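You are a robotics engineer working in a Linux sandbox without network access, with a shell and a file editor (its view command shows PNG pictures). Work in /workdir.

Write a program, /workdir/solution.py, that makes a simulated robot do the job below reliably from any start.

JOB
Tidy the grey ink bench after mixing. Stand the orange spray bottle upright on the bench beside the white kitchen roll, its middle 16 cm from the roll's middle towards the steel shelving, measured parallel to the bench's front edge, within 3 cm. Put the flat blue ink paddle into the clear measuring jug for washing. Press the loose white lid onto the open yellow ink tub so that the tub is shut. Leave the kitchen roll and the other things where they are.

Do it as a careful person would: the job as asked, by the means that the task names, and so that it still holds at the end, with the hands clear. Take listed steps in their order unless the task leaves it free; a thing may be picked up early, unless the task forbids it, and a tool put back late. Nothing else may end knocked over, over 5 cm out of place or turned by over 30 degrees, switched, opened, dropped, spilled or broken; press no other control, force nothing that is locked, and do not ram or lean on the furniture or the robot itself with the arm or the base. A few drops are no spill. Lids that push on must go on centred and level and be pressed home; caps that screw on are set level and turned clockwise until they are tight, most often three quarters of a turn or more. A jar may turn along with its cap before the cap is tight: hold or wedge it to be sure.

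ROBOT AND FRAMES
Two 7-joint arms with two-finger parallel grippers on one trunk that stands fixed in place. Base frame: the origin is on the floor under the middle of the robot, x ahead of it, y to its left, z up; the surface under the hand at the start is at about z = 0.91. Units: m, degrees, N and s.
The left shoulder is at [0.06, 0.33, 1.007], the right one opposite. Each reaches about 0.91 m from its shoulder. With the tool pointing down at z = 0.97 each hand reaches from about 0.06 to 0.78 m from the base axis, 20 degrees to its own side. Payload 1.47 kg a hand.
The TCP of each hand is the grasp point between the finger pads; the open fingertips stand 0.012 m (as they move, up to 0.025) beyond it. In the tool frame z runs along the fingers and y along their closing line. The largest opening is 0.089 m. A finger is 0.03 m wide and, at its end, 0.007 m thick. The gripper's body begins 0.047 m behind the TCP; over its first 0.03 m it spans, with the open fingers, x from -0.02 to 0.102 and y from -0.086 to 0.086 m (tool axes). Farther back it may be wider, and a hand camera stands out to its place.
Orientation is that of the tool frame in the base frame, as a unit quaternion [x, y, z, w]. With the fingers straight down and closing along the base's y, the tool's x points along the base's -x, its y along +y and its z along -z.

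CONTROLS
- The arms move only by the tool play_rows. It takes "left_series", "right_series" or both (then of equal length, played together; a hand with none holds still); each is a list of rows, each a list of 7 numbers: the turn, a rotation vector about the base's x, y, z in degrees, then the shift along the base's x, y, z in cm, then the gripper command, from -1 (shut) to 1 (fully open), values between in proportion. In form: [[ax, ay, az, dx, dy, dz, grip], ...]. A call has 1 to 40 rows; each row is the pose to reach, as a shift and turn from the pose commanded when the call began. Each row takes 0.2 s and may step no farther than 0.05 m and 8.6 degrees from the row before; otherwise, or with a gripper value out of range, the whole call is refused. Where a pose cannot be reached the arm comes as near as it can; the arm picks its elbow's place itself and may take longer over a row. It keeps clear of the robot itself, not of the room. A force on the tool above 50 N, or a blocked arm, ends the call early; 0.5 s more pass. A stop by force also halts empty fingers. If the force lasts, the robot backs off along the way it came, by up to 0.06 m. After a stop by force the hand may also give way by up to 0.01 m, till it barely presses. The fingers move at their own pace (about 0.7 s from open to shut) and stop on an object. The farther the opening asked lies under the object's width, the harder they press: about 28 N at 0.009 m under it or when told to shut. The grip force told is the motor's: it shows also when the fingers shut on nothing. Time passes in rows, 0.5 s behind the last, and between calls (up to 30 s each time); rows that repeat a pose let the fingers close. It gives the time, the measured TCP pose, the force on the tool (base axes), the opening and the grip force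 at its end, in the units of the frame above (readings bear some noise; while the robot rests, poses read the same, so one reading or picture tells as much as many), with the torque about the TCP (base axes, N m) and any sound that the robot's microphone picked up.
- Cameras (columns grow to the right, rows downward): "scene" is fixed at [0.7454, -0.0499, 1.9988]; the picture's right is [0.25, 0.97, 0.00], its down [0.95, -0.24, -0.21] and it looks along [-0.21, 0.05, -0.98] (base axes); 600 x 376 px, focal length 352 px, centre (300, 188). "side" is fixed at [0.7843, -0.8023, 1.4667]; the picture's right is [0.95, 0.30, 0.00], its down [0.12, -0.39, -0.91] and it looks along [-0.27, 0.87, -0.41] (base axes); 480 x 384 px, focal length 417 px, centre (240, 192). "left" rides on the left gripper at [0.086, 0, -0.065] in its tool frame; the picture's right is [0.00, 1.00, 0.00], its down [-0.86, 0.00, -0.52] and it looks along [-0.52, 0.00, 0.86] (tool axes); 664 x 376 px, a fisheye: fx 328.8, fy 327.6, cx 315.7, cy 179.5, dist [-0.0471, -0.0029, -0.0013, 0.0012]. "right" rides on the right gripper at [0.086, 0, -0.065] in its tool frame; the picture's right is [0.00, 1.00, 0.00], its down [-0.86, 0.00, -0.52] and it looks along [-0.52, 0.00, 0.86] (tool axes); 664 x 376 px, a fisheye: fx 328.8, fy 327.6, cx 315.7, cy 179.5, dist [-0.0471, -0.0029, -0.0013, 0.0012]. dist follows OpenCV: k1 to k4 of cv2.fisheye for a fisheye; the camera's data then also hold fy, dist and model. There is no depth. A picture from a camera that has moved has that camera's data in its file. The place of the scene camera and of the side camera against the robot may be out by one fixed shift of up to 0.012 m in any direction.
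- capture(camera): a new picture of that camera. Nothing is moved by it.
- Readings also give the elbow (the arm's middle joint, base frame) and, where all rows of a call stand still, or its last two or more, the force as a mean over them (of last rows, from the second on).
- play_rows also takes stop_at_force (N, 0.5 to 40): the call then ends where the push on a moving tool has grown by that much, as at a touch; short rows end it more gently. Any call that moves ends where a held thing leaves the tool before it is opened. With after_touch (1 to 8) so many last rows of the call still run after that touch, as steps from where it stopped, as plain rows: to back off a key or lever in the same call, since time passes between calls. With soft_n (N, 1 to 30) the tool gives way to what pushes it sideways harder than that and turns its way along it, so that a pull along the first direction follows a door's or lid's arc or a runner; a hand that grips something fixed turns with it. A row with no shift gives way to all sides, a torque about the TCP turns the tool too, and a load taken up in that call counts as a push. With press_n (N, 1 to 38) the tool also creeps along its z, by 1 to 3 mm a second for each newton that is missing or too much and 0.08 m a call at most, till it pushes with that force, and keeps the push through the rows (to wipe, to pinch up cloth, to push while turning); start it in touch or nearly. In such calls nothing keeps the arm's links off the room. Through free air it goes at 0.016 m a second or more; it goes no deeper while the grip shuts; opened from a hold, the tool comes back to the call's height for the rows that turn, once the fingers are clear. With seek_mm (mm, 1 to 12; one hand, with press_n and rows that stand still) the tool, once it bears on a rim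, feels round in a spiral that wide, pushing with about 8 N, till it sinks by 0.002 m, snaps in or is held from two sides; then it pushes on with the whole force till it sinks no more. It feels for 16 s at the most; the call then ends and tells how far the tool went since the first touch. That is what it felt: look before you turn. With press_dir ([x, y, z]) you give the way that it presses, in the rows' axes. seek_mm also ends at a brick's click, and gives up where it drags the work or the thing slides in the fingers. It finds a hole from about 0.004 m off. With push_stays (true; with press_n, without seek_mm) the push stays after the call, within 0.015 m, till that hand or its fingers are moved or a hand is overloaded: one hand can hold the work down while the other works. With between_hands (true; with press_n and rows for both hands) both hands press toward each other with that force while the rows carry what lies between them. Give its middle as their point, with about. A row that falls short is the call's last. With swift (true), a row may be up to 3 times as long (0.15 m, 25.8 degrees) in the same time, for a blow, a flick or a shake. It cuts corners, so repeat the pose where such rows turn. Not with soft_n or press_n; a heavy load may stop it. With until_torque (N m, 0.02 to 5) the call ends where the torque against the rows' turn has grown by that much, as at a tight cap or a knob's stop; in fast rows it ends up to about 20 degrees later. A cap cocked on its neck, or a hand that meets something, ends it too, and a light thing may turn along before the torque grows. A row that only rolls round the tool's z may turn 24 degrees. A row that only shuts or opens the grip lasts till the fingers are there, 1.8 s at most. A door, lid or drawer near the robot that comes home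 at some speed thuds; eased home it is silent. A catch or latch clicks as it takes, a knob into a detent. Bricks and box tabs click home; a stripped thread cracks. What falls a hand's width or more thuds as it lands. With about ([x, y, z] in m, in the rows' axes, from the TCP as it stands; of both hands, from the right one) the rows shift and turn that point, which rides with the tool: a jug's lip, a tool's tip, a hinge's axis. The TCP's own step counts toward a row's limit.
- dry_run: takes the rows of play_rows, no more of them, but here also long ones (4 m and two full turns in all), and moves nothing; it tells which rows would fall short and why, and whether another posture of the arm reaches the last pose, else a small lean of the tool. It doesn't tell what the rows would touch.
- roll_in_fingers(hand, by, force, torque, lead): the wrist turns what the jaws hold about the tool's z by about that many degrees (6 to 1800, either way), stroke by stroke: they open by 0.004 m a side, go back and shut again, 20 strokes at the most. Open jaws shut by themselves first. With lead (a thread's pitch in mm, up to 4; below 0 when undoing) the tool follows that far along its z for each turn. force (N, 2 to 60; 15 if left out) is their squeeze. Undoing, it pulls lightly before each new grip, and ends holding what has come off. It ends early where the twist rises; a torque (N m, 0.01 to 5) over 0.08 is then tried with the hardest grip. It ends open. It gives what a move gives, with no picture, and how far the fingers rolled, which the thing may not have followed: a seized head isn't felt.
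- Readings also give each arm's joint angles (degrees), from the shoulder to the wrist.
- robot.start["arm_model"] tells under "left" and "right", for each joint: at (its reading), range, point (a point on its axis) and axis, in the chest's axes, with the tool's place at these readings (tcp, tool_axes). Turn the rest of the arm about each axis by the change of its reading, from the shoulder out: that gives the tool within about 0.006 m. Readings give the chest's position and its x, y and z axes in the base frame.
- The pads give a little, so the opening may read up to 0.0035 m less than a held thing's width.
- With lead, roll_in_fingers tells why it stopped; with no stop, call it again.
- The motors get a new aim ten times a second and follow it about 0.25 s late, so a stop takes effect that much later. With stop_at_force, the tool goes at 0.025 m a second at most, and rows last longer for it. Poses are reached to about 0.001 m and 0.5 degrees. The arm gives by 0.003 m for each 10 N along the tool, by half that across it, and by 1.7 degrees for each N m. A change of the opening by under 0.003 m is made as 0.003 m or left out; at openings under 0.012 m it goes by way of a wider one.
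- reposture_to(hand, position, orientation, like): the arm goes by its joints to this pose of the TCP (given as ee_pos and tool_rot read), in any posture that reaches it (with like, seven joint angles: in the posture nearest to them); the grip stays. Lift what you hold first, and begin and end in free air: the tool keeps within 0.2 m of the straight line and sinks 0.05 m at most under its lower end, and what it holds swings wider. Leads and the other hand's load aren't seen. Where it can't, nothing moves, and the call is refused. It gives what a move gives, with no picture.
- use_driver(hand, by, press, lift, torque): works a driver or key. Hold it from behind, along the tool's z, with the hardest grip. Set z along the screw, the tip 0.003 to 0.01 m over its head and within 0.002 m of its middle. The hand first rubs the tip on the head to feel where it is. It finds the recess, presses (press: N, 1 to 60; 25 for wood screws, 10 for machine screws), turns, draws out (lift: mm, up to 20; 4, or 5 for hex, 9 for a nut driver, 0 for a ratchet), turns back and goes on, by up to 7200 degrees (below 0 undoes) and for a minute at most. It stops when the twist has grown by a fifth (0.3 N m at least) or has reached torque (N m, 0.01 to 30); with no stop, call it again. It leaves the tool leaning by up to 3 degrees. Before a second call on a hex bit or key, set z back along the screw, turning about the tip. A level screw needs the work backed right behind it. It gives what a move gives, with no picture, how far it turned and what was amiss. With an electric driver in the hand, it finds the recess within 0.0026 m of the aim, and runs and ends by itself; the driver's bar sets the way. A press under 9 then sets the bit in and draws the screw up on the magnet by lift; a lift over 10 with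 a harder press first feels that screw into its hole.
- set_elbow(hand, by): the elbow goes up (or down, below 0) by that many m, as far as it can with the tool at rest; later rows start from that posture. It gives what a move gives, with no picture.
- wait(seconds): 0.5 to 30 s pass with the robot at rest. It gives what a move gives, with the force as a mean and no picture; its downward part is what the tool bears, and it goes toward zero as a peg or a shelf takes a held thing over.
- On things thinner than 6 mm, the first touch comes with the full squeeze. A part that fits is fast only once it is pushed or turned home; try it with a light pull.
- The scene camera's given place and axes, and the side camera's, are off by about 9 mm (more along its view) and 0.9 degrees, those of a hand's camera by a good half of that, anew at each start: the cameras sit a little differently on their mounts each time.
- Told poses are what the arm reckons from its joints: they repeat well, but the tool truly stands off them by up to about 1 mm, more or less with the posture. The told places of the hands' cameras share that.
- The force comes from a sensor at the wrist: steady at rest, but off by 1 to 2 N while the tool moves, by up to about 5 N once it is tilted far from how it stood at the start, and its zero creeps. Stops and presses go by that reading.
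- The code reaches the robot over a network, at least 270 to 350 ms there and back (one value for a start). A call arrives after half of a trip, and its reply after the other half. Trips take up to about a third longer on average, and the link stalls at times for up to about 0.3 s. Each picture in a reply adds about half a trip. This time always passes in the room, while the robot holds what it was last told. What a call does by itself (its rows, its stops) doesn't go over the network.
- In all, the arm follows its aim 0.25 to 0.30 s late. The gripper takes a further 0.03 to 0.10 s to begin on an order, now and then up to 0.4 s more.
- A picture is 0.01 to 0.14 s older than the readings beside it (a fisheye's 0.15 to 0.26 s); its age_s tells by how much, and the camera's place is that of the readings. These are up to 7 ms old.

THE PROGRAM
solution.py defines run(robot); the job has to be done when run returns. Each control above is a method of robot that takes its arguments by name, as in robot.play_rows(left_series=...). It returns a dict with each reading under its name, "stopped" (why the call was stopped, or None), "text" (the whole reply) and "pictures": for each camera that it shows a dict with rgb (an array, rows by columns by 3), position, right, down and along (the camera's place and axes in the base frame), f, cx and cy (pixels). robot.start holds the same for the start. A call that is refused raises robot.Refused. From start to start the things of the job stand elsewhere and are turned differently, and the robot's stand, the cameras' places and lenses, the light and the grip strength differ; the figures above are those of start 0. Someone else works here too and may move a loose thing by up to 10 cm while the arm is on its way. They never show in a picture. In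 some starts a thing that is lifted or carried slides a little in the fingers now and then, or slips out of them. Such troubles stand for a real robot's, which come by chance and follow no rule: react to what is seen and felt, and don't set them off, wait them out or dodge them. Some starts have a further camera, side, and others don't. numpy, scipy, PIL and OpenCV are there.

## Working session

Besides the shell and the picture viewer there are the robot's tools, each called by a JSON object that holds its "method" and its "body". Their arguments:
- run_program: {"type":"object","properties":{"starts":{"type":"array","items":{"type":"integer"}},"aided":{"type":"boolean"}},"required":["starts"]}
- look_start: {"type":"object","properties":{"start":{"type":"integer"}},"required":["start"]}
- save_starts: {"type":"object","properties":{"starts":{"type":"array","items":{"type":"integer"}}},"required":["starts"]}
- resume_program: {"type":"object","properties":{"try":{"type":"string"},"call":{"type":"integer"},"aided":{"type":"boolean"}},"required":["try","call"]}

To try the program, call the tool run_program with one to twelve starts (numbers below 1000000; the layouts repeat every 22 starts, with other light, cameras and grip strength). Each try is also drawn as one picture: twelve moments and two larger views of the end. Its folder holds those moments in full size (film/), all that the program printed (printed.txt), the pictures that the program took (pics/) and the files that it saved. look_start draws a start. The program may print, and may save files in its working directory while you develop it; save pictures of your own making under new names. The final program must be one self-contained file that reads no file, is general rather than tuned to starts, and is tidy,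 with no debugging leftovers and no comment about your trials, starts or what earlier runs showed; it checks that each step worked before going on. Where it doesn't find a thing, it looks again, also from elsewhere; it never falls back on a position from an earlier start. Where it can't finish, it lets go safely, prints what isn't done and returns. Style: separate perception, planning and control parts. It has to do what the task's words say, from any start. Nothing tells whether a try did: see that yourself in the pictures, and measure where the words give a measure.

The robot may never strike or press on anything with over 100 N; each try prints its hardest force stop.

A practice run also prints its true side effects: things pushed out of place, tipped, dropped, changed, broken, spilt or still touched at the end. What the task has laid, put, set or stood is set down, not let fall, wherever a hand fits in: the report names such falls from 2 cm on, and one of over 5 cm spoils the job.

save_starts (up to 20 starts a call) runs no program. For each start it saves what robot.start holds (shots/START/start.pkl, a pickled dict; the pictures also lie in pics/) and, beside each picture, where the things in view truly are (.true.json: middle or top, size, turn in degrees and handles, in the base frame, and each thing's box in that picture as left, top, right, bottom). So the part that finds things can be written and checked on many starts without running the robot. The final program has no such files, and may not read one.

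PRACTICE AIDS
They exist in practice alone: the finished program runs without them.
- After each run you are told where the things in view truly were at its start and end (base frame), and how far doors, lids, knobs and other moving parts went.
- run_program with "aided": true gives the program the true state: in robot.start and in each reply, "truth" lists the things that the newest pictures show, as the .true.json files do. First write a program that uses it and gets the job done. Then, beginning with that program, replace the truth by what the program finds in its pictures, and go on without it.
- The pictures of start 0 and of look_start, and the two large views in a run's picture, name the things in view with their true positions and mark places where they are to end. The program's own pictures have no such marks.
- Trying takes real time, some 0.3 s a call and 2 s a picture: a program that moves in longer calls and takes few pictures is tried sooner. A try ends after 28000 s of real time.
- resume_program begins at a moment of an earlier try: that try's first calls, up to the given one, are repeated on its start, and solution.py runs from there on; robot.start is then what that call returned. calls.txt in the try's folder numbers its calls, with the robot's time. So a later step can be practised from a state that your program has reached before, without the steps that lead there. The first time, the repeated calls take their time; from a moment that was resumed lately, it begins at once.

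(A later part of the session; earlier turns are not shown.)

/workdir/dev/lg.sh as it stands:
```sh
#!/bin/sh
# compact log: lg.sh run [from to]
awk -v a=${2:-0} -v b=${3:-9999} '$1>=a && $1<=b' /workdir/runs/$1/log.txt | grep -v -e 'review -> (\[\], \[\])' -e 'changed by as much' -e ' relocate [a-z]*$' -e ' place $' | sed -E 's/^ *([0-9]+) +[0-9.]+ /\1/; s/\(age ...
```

```bash
cd /workdir; dev/lg.sh 022_start4 | grep -v ' carry ' | head -70; echo; dev/lg.sh 022_start9 | grep -v ' carry ' | grep -v ' m \(bottle\|paddle\) True'; grep seat runs/022_start11/log.txt
```

```text
0 tour 
20 find bottle err[0.2,-0.0,0.2] paddle err[-1.0,-1.1,-0.5] brush err[-4.1,0.8,0.0] tub err[0.0,-0.5,-0.5] roll err[-1.2,-1.5,0.0] lid err[-1.5,-1.1,-0.2] jug err[-2.1,-1
20 pick bottle
20  plan left c39.6 (.085 .000 -.005) tilt-25.0 cam-1 
25  m bottle True 0.87 (.636 .059 .938) yaw-6 el33 err[1.4,-0.0,-0.5] 
27  m bottle True 0.99 (.636 .061 .940) yaw-7 el31 err[2.9,-0.7,-0.5] 
29  m bottle True 0.94 (.636 .062 .941) yaw-9 el31 err[2.8,-2.1,-0.7] 
30  grip left .0796 
31     ! play_rows {'left hand out of reach,approached as far as the arm can': 'row 14 (row 14: joint 7 at its end (1 is at the shoulder); short by .008 m and 0.0 degrees
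34  seen bottle (.084 -.001 -.004) tilt-26.6 cam-1 was (.084 -.000 -.005) tilt-24.0 cam-1 cert 0.82 err[2.1,0.6,0.9] w.0796 tt 57 
41  seen bottle (.083 -.000 -.003) tilt-26.2 cam-1 was (.084 -.001 -.004) tilt-26.6 cam-1 cert 0.87 err[-2.0,1.2,3.1] w.0796 tt 1 
41  lower (.537 .246 .910) yaw-165 el90
44   touch True dz 4.0 F[-0.2 -0.5 -3.1] [-5,-19,20,147,-106,24,-52] 
47   seen bottle (.083 -.000 -.003) tilt-25.3 cam-1 was (.083 -.000 -.003) tilt-26.2 cam-1 cert 0.87 err[-1.7,1.2,3.8] w.0796 tt 1 
52  review ([],[bottle]) {bot: 0.52} 
56  m bottle True 0.69 (.539 .244 .910) yaw-165 el90 err[-1.1,-1.0,0.5] 
57 pick paddle
57  plan right c9.9 (-.095 .000 .025) tilt30.0 cam+1 
63  m paddle True 0.97 (.285 .131 .915) yaw90 el0 err[-0.4,-0.1,-0.5] 
65  m paddle False 0.33 (.285 .131 .915) yaw90 el0 err[25.6,62.9,-0.5] 
66  pick SETBACK the paddle is no longer before the fingers
69  review ([paddle],[]) {pad: 0.32} 
73  m paddle True 0.97 (.258 .067 .915) yaw90 el0 err[-1.5,-1.0,-0.5] 
74 pick paddle
74  plan left c9.9 (-.094 .000 .024) tilt-10.0 cam-1 
80  m paddle True 0.97 (.257 .069 .915) yaw90 el0 err[-1.6,0.7,-0.5] 
82  m paddle True 1.0 (.257 .070 .915) yaw90 el0 err[-2.0,1.7,-0.5] 
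84  m paddle True 0.98 (.257 .070 .915) yaw90 el0 err[-2.2,2.2,-0.5] 
85  grip left .0220 
89  seen paddle (-.094 -.001 .024) tilt-9.0 cam-1 was (-.094 -.000 .024) tilt-9.6 cam-1 cert 0.87 err[-1.1,1.6,-0.7] w.0220 tt 0 
95  review ([],[jug]) {bot: 0.56,bru: 0.73,tub: 0.83,rol: 0.81,lid: 0.86,jug: 0.16} 
97   review ([jug],[]) {jug: 0.15} 
101   review ([jug],[]) {jug: 0.15} 
101   m jug True 0.39 (.741 -.029 .910) yaw-154 el0 err[-1.2,-1.6,0.0] 
102  seen paddle (-.093 -.002 .022) tilt-8.7 cam-1 was (-.094 -.001 .024) tilt-9.0 cam-1 cert 0.9 err[-1.6,-0.8,-1.4] w.0220 tt 62 
102  lower (.763 -.049 1.028) yaw135 el-63
105   touch True dz -2.3 F[-0.6 -0.4  1.2] [37,38,-12,68,85,18,-83] 
114  review ([paddle],[]) {pad: 0.99} 
114  m paddle True 0.99 (.760 -.046 1.019) yaw137 el-58 err[-0.1,-0.8,-2.3] 
115 clamp (.399 .120 .910) yaw120 el0 (.413 -.124 .910) yaw105 el0 
115 bring 
123  m lid True 0.89 (.398 .121 .910) yaw0 el0 err[-1.9,0.2,-0.2] 
133  deliver 
139   m tub True 0.52 (.417 -.124 .910) yaw0 el0 err[4.2,0.2,-0.5] 
262   seat False calls 123 moved [0. 0. 0.] (.419 -.126 1.015) yaw105 el0 z1.0154 err[2.0,-1.5,-0.5]
268   m tub True 0.57 (.408 -.123 .910) yaw0 el0 err[-2.5,-0.5,-0.5] 
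394   seat False calls 126 moved [0. 0. 0.] (.418 -.126 1.015) yaw105 el0 z1.0155 err[5.0,-1.5,-0.5]
400   m tub True 0.55 (.405 -.124 .910) yaw0 el0 err[-3.3,-1.2,-0.5] 
531   seat False calls 131 moved [0. 0. 0.] (.410 -.126 1.015) yaw105 el0 z1.0149 err[-2.3,-2.2,-0.5]
534   deliver SETBACK the tub is not where it was
535     ! play_rows {'stopped': 'stopped in row 5 (right hand): the held thing left the tool
536  bring SETBACK the tub is not where it was
544  m lid True 0.9 (.397 .120 .909) yaw121 el0 err[-1.1,-0.6,-1.7] 
549 find tub err[0.0,-0.6,-0.5] 
555  m tub True 0.86 (.407 -.122 .910) yaw0 el0 err[0.3,-0.1,-0.5] 
556 clamp (.397 .120 .909) yaw120 el0 (.407 -.122 .910) yaw105 el0 
556 bring 
562  m lid True 0.86 (.397 .121 .909) yaw121 el0 err[-1.5,-0.1,-1.7] 
571  deliver 
577   m tub True 0.51 (.402 -.123 .910) yaw0 el0 err[-4.5,-1.4,-0.5] 
713   seat False calls 136 moved [0. 0. 0.] (.413 -.123 1.015) yaw105 el0 z1.0148 err[0.3,-0.1,-0.5]
719   m tub True 0.54 (.401 -.123 .910) yaw0 el0 err[-6.1,-1.4,-0.5] 
777   seat True calls 58 moved [4.2 1.5 0. ] (.405 -.122 1.011) yaw105 el0 z1.0106 err[-4.1,-1.4,-0.5]
778     ! play_rows {'stopped': 'stopped in row 5 (left hand): the held thing left the tool
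787  m lid True 0.87 (.402 -.122 1.011) yaw105 el0 err[-1.1,-1.0,-1.7] 
788 press 
789  grip right .0000 
796  touch True dz 1.8 F[-0.93 -0.5  -0.35] [26,-16,4,120,1,76,-30] 
797     ! play_rows {'heard': 'snap'}
797  press None [ .4027 -.1219  1.0451] F[-4.77 -2.74 17.02] 

0 tour 
20 find bottle err[1.3,1.7,0.2] paddle err[-0.6,-0.9,-0.5] brush err[-3.4,0.1,0.0] tub err[-0.5,0.2,-0.5] roll err[-0.3,-0.6,0.0] lid err[-1.0,-0.6,-0.2] jug err[-0.4,0.3
20 pick bottle
20  plan left c39.0 (.085 .000 .000) tilt35.0 cam+1 
30  grip left .0788 
34  seen bottle (.084 -.001 -.000) tilt35.5 cam+1 was (.085 -.000 -.000) tilt35.1 cam+1 cert 1.0 err[0.5,0.9,-0.1] w.0788 tt 95 
39  seen bottle (.084 -.002 .000) tilt34.9 cam+1 was (.084 -.001 -.000) tilt35.5 cam+1 cert 0.96 err[0.8,0.5,-0.5] w.0788 tt 94 
39  lower (.404 .047 .942) yaw-12 el-5
42   touch True dz 0.1 F[ 0.8 -0.5 -2.7] [36,-2,1,135,-32,22,52] 
45   seen bottle (.085 -.002 .001) tilt35.7 cam+1 was (.084 -.002 .000) tilt34.9 cam+1 cert 0.92 err[0.7,0.7,1.1] w.0788 tt 95 
55 pick bottle
55  plan left c12.3 (.085 .000 .003) tilt-15.0 cam+1 
65  grip left .0792 
69  seen bottle (.084 -.002 .003) tilt-15.2 cam+1 was (.085 -.001 .003) tilt-14.9 cam+1 cert 0.9 err[0.1,0.2,-0.3] w.0792 tt 95 
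75  seen bottle (.088 -.001 .005) tilt-11.2 cam+1 was (.084 -.002 .003) tilt-15.2 cam+1 cert 0.74 err[-1.1,-0.9,1.4] w.0788 tt 2 
75  lower (.673 .252 .910) yaw-120 el90
78   touch True dz 2.0 F[ 0.  -0.6 -3.4] [48,29,-25,102,-75,71,126] 
81   seen bottle (.088 -.001 .007) tilt-10.1 cam+1 was (.088 -.001 .005) tilt-11.2 cam+1 cert 0.68 err[-1.9,-1.9,1.6] w.0788 tt 2 
91 pick paddle
91  plan left c14.8 (-.100 -.000 .023) tilt5.0 cam+1 
102  grip left .0220 
106  seen paddle (-.100 .001 .023) tilt6.6 cam+1 was (-.100 .001 .022) tilt5.3 cam+1 cert 0.92 err[-1.0,0.2,-2.2] w.0220 tt 0 
107     ! play_rows {'stopped': 'stopped in row 9 (left hand): the held thing left the tool
107     joints off by 142 left [21,-34,-47,128,1,71,-90] [41,17,-14,92,143,51,42]
107  place SETBACK a move was cut short: stopped in row 9 (left hand): the held thing left the tool
113 find paddle err[-0.3,-0.4,-0.5] 
120 pick paddle
120  plan left c18.6 (-.022 -.000 .023) tilt5.0 cam-1 
131  grip left .0220 
135  seen paddle (-.027 -.002 .026) tilt5.9 cam-1 was (-.023 .000 .023) tilt5.1 cam-1 cert 0.89 err[0.9,-0.2,-3.7] w.0220 tt 0 
141  seen paddle (-.025 -.001 .027) tilt7.6 cam-1 was (-.027 -.002 .026) tilt5.9 cam-1 cert 0.91 err[-1.1,-1.8,-5.4] w.0220 tt 1 
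141  lower (.522 .376 .915) yaw72 el0
144   touch True dz 0.6 F[ 0.2  0.  -0.2] [10,-2,-10,124,-9,57,-102] 
154 pick paddle
154  plan right c5.9 (-.105 -.000 .024) tilt15.0 cam+1 
165  grip right .0220 
169  seen paddle (-.104 .000 .024) tilt15.1 cam+1 was (-.105 .000 .024) tilt15.1 cam+1 cert 0.92 err[-0.1,-1.1,-0.4] w.0220 tt 0 
170     ! play_rows {'stopped': 'stopped in row 6 (right hand): the held thing left the tool
170     joints off by 125 right [55,38,4,60,-7,71,-21] [20,27,-5,46,-23,66,-146]
170  place SETBACK a move was cut short: stopped in row 6 (right hand): the held thing left the tool
176 find paddle err[-0.6,-1.3,-0.5] 
183 pick paddle
183  plan right c6.3 (-.105 -.000 .024) tilt15.0 cam+1 
194  grip right .0220 
198  seen paddle (-.103 .001 .024) tilt15.4 cam+1 was (-.103 .001 .024) tilt15.2 cam+1 cert 0.96 err[0.5,-0.9,-0.5] w.0220 tt 0 
204  seen paddle (-.106 -.000 .022) tilt21.2 cam+1 was (-.103 .001 .024) tilt15.4 cam+1 cert 1.0 err[1.1,0.2,1.5] w.0220 tt 68 
204  lower (.727 -.192 1.028) yaw165 el-63
205      ! play_rows {'right hand out of reach,approached as far as the arm can': 'row 3 (row 3: the arm is stretched; short by .002 m and 3.0 degrees)'}
205   lower SETBACK a move was cut short: out of reach
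205  place SETBACK a move was cut short: out of reach
208  seen paddle (-.106 .000 .021) tilt21.3 cam+1 was (-.106 -.000 .022) tilt21.2 cam+1 cert 0.97 err[0.8,-0.5,0.9] w.0220 tt 64 
213  seen paddle (-.106 .001 .019) tilt22.2 cam+1 was (-.106 .000 .021) tilt21.3 cam+1 cert 0.87 err[-0.1,0.0,1.0] w.0220 tt 115 
213  lower (.682 -.157 1.028) yaw-60 el-63
216   touch True dz -0.7 F[-0.4  0.1  1. ] [62,42,-26,75,-74,95,-66] 
221  review ([paddle],[]) {pad: 0.7} 
225  review ([paddle],[]) {pad: 0.83} 
226 clamp (.549 .136 .910) yaw105 el0 (.482 -.140 .910) yaw90 el0 
226 bring 
234  m lid True 0.89 (.550 .137 .910) yaw0 el0 err[-0.4,0.2,-0.2] 
244  deliver 
250   m tub True 0.64 (.485 -.141 .910) yaw0 el0 err[3.4,-1.0,-0.5] 
255   seat True calls 5 moved [0. 0. 0.] (.482 -.140 1.011) yaw90 el-0 z1.0114 err[-0.5,0.2,-0.5]
265  m lid True 0.82 (.478 -.142 1.011) yaw90 el-0 err[-0.5,-0.7,-0.9] 
266 press 
267  grip right .0000 
274  touch True dz 0.3 F[-0.04 -0.21  0.75] [34,-4,-9,108,-1,76,-35] 
275     ! play_rows {'heard': 'snap'}
275  press None [ .4793 -.1409  1.0451] F[-4.45 -1.37 18.05] 
283  m lid True 0.83 (.479 -.140 1.012) yaw90 el-0 err[0.5,-0.3,0.7] 
288 END {'bottle': '(.674 .255 .910) yaw-117 el90','roll': '(.676 .410 .910) yaw0 el0','paddle': '(.675 -.164 1.017) yaw-54 el-56','lid': '(.479 -.140 1.012) yaw90 el-0'}
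162  404.7    seat True calls 14 moved [-0.7 -1.3  0. ] (0.438 -0.070 1.012) yaw105 el0 z1.0117 err[1.0, 1.5, -0.5](age0)
```

```bash
cd /workdir; dev/lg.sh 022_start16 | grep -v ' carry ' | grep -v ' m \(bottle\|paddle\) True' | head -150
```

```text
0 tour 
20 find bottle err[2.1,1.9,0.2] paddle err[-0.0,-0.2,-0.5] brush err[-2.6,0.3,0.0] tub err[1.4,0.7,-0.5] roll err[0.2,0.7,0.0] lid err[0.0,0.0,-0.2] jug err[0.8,0.2,0.0] 
20 pick bottle
20  plan left c25.3 (.085 .000 .000) tilt35.0 cam+1 
25  review ([],[roll]) {bot: 0.93,pad: 0.99,bru: 0.9,tub: 0.85,rol: 0.22,lid: 0.82,jug: 0.35} 
30  grip left .0788 
34  seen bottle (.084 -.000 -.000) tilt34.9 cam+1 was (.084 .000 -.001) tilt35.1 cam+1 cert 1.0 err[0.4,0.8,0.2] w.0788 tt 95 
39  seen bottle (.083 -.001 -.003) tilt43.1 cam+1 was (.084 -.000 -.000) tilt34.9 cam+1 cert 0.98 err[1.3,1.2,1.1] w.0788 tt 103 
39  lower (.575 .308 .942) yaw18 el-5
42   touch True dz 0.9 F[ 0.3  0.  -3.9] [6,9,-9,126,-40,10,55] 
45   seen bottle (.083 -.001 -.004) tilt43.2 cam+1 was (.083 -.001 -.003) tilt43.1 cam+1 cert 0.98 err[0.7,1.5,0.4] w.0788 tt 95 
55 pick bottle
55  plan left c6.3 (.085 .000 .003) tilt-5.0 cam+1 
60  review ([],[roll]) {bot: 0.96,pad: 0.84,bru: 0.76,tub: 0.84,rol: 0.11,lid: 0.83,jug: 0.32} 
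65  grip left .0792 
69  seen bottle (.085 -.000 .001) tilt8.6 cam+1 was (.085 .000 .003) tilt-4.8 cam+1 cert 1.0 err[0.1,0.9,2.3] w.0792 tt 108 
74  review ([],[paddle,roll]) {pad: 0.58,bru: 0.87,tub: 0.84,rol: 0.21,lid: 0.88,jug: 0.32} 
76   review ([],[roll]) {rol: 0.21} 
76   review ([],[roll]) {rol: 0.21} 
76   find roll MISSING 
76  place SETBACK the roll is not where it was
80 find roll MISSING 
80 tour 
91 find roll MISSING 
95 find roll MISSING 
95 tour 
106 find roll MISSING 
110 find roll MISSING 
110 tour 
121 find roll MISSING 
125 find roll MISSING 
125 tour 
136 find roll MISSING 
140 find roll MISSING 
140 tour 
151 find roll MISSING 
155 find roll MISSING 
155 tour 
166 find roll MISSING 
170 find roll MISSING 
170 tour 
181 find roll MISSING 
185 find roll MISSING 
185 tour 
196 find roll MISSING 
199  seen bottle (.085 -.000 -.001) tilt17.4 cam+1 was (.085 -.000 .001) tilt8.6 cam+1 cert 0.96 err[0.1,1.5,1.3] w.0792 tt 103 
204  seen bottle (.083 -.001 -.007) tilt28.7 cam+1 was (.085 -.000 -.001) tilt17.4 cam+1 cert 0.97 err[0.3,0.6,0.8] w.0788 tt 107 
204  lower (.574 .309 .942) yaw18 el-5
205      ! play_rows {'stopped': 'stopped in row 4 (left hand): the held thing left the tool
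205   lower SETBACK a move was cut short: stopped in row 4 (left hand): the held thing left the tool
205  place SETBACK a move was cut short: stopped in row 4 (left hand): the held thing left the tool
206 touch True dz 55.2 F[0.9 0.5 0.3] [8,9,-8,109,-5,42,22] 
207 pick paddle
208  plan right c7.0 (-.109 .000 .025) tilt25.0 cam+1 
216  m paddle False 0.18 (.515 .382 .915) yaw63 el0 err[-2.4,-79.0,-0.5] 
217  pick SETBACK the paddle is no longer before the fingers
220  review ([paddle],[]) {pad: 0.25} 
225 pick paddle
225  plan right c7.0 (-.098 .000 .025) tilt40.0 cam+1 
235  grip right .0220 
239  seen paddle (-.099 .001 .024) tilt40.8 cam+1 was (-.098 -.000 .025) tilt40.0 cam+1 cert 0.98 err[1.6,0.2,-0.7] w.0220 tt 0 
245  seen paddle (-.107 .002 .021) tilt35.9 cam+1 was (-.099 .001 .024) tilt40.8 cam+1 cert 0.99 err[0.8,0.3,-0.5] w.0220 tt 111 
245  lower (.818 -.151 1.028) yaw-30 el-63
248   touch False dz -3.3 F[ 2.7 -0.1  0.5] [53,29,-33,88,-84,44,-68] 
258 clamp (.550 .170 .910) yaw75 el0 (.526 -.151 .910) yaw90 el0 
258 bring 
266  m lid True 0.89 (.550 .170 .910) yaw0 el0 err[-0.4,0.2,-0.2] 
276  deliver 
282   m tub True 0.68 (.525 -.151 .910) yaw0 el0 err[0.2,0.8,-0.5] 
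294   seat True calls 12 moved [-1.5  0.   0. ] (.525 -.151 1.012) yaw90 el-0 z1.0124 err[1.4,-0.3,-0.5]
295     ! play_rows {'stopped': 'stopped in row 4 (right hand): the held thing left the tool
304  m lid True 0.75 (.523 -.150 1.012) yaw90 el-0 err[0.2,0.2,0.1] 
305 press 
306  grip right .0000 
313  touch True dz 0.9 F[ 0.22 -0.25  0.26] [23,4,-2,99,0,77,-38] 
314     ! play_rows {'heard': 'snap'}
314  press None [ .5244 -.1494  1.0448] F[-4.27 -1.74 17.72] 
322  m lid True 0.76 (.524 -.149 1.012) yaw90 el-0 err[-0.1,0.6,0.7] 
331 find bottle err[2.0,2.9,0.2] 
342 find roll err[1.0,1.0,0.0] 
348  m roll True 0.87 (.695 .536 .910) yaw0 el0 err[0.3,0.0,0.0] 
349 pick bottle
349  plan left c4.5 (.085 .000 .003) tilt-10.0 cam+1 
355  review ([],[roll]) {bot: 0.95,pad: 0.99,bru: 0.75,rol: 0.18,lid: 0.83,jug: 0.3} 
360  grip left .0792 
364  seen bottle (.084 -.000 .005) tilt-10.2 cam+1 was (.085 -.001 .004) tilt-10.1 cam+1 cert 0.86 err[0.1,0.9,1.0] w.0792 tt 95 
369  review ([],[roll]) {pad: 0.99,bru: 0.89,rol: 0.48,lid: 0.83,jug: 0.3} 
371   review ([],[roll]) {rol: 0.49} 
371   review ([],[roll]) {rol: 0.49} 
371   find roll MISSING 
371  place SETBACK the roll is not where it was
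375 find roll MISSING 
375 tour 
386 find roll err[-0.3,3.3,0.0] 
389  seen bottle (.085 -.000 .003) tilt-11.2 cam+1 was (.084 -.000 .005) tilt-10.2 cam+1 cert 0.96 err[-0.6,0.3,-0.6] w.0792 tt 0 
394  review ([],[roll]) {pad: 0.99,bru: 0.89,rol: 0.43,lid: 0.83,jug: 0.3} 
396   review ([],[roll]) {rol: 0.43} 
396   review ([],[roll]) {rol: 0.43} 
396   find roll MISSING 
396  place SETBACK the roll is not where it was
400 find roll MISSING 
400 tour 
411 find roll err[0.7,3.5,0.0] 
414  seen bottle (.084 -.000 .002) tilt-11.6 cam+1 was (.085 -.000 .003) tilt-11.2 cam+1 cert 0.9 err[-0.4,0.8,0.2] w.0792 tt 1 
419  review ([],[roll]) {pad: 0.99,bru: 0.88,rol: 0.47,lid: 0.83,jug: 0.3} 
421   review ([],[roll]) {rol: 0.48} 
421   review ([],[roll]) {rol: 0.48} 
421   find roll MISSING 
421  place SETBACK the roll is not where it was
425 find roll MISSING 
425 tour 
436 find roll err[0.0,3.1,0.0] 
439  seen bottle (.085 -.000 .002) tilt-12.1 cam+1 was (.084 -.000 .002) tilt-11.6 cam+1 cert 0.87 err[0.5,1.1,-0.7] w.0792 tt 2 
444  review ([],[roll]) {pad: 0.99,bru: 0.89,rol: 0.44,lid: 0.83,jug: 0.3} 
446   review ([],[roll]) {rol: 0.44} 
446   review ([],[roll]) {rol: 0.44} 
446   find roll MISSING 
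446  place SETBACK the roll is not where it was
450 find roll MISSING 
450 tour 
461 find roll err[-0.3,4.0,0.0] 
464  seen bottle (.084 .000 .002) tilt-11.9 cam+1 was (.085 -.000 .002) tilt-12.1 cam+1 cert 0.92 err[0.2,1.4,0.5] w.0792 tt 2 
469  review ([],[roll]) {pad: 0.99,bru: 0.89,rol: 0.45,lid: 0.83,jug: 0.29} 
471   review ([],[roll]) {rol: 0.45} 
471   review ([],[roll]) {rol: 0.45} 
471   find roll MISSING 
471  place SETBACK the roll is not where it was
475 find roll MISSING 
475 tour 
486 find roll err[0.3,4.9,0.0] 
489  seen bottle (.084 -.000 .002) tilt-11.7 cam+1 was (.084 .000 .002) tilt-11.9 cam+1 cert 0.92 err[0.5,0.6,0.2] w.0792 tt 2 
494  review ([],[roll]) {pad: 0.99,bru: 0.87,rol: 0.43,lid: 0.83,jug: 0.3} 
496   review ([],[roll]) {rol: 0.43} 
496   review ([],[roll]) {rol: 0.43} 
496   find roll MISSING 
496  place SETBACK the roll is not where it was
500 find roll MISSING 
500 tour 
511 find roll err[0.9,3.5,0.0] 
514  seen bottle (.085 .000 .002) tilt-11.8 cam+1 was (.084 -.000 .002) tilt-11.7 cam+1 cert 0.9 err[0.2,1.5,0.4] w.0792 tt 2 
519  review ([],[roll]) {pad: 0.99,bru: 0.86,rol: 0.45,lid: 0.83,jug: 0.3} 
521   review ([],[roll]) {rol: 0.44} 
521   review ([],[roll]) {rol: 0.44} 
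521   find roll MISSING 
521  place SETBACK the roll is not where it was
525 find roll MISSING 
525 tour 
536 find roll err[-0.7,4.1,0.0] 
539  seen bottle (.085 .000 .003) tilt-11.6 cam+1 was (.085 .000 .002) tilt-11.8 cam+1 cert 0.91 err[-0.4,1.3,-0.7] w.0792 tt 2 
544  review ([],[roll]) {pad: 0.99,bru: 0.9,rol: 0.41,lid: 0.83,jug: 0.3} 
```

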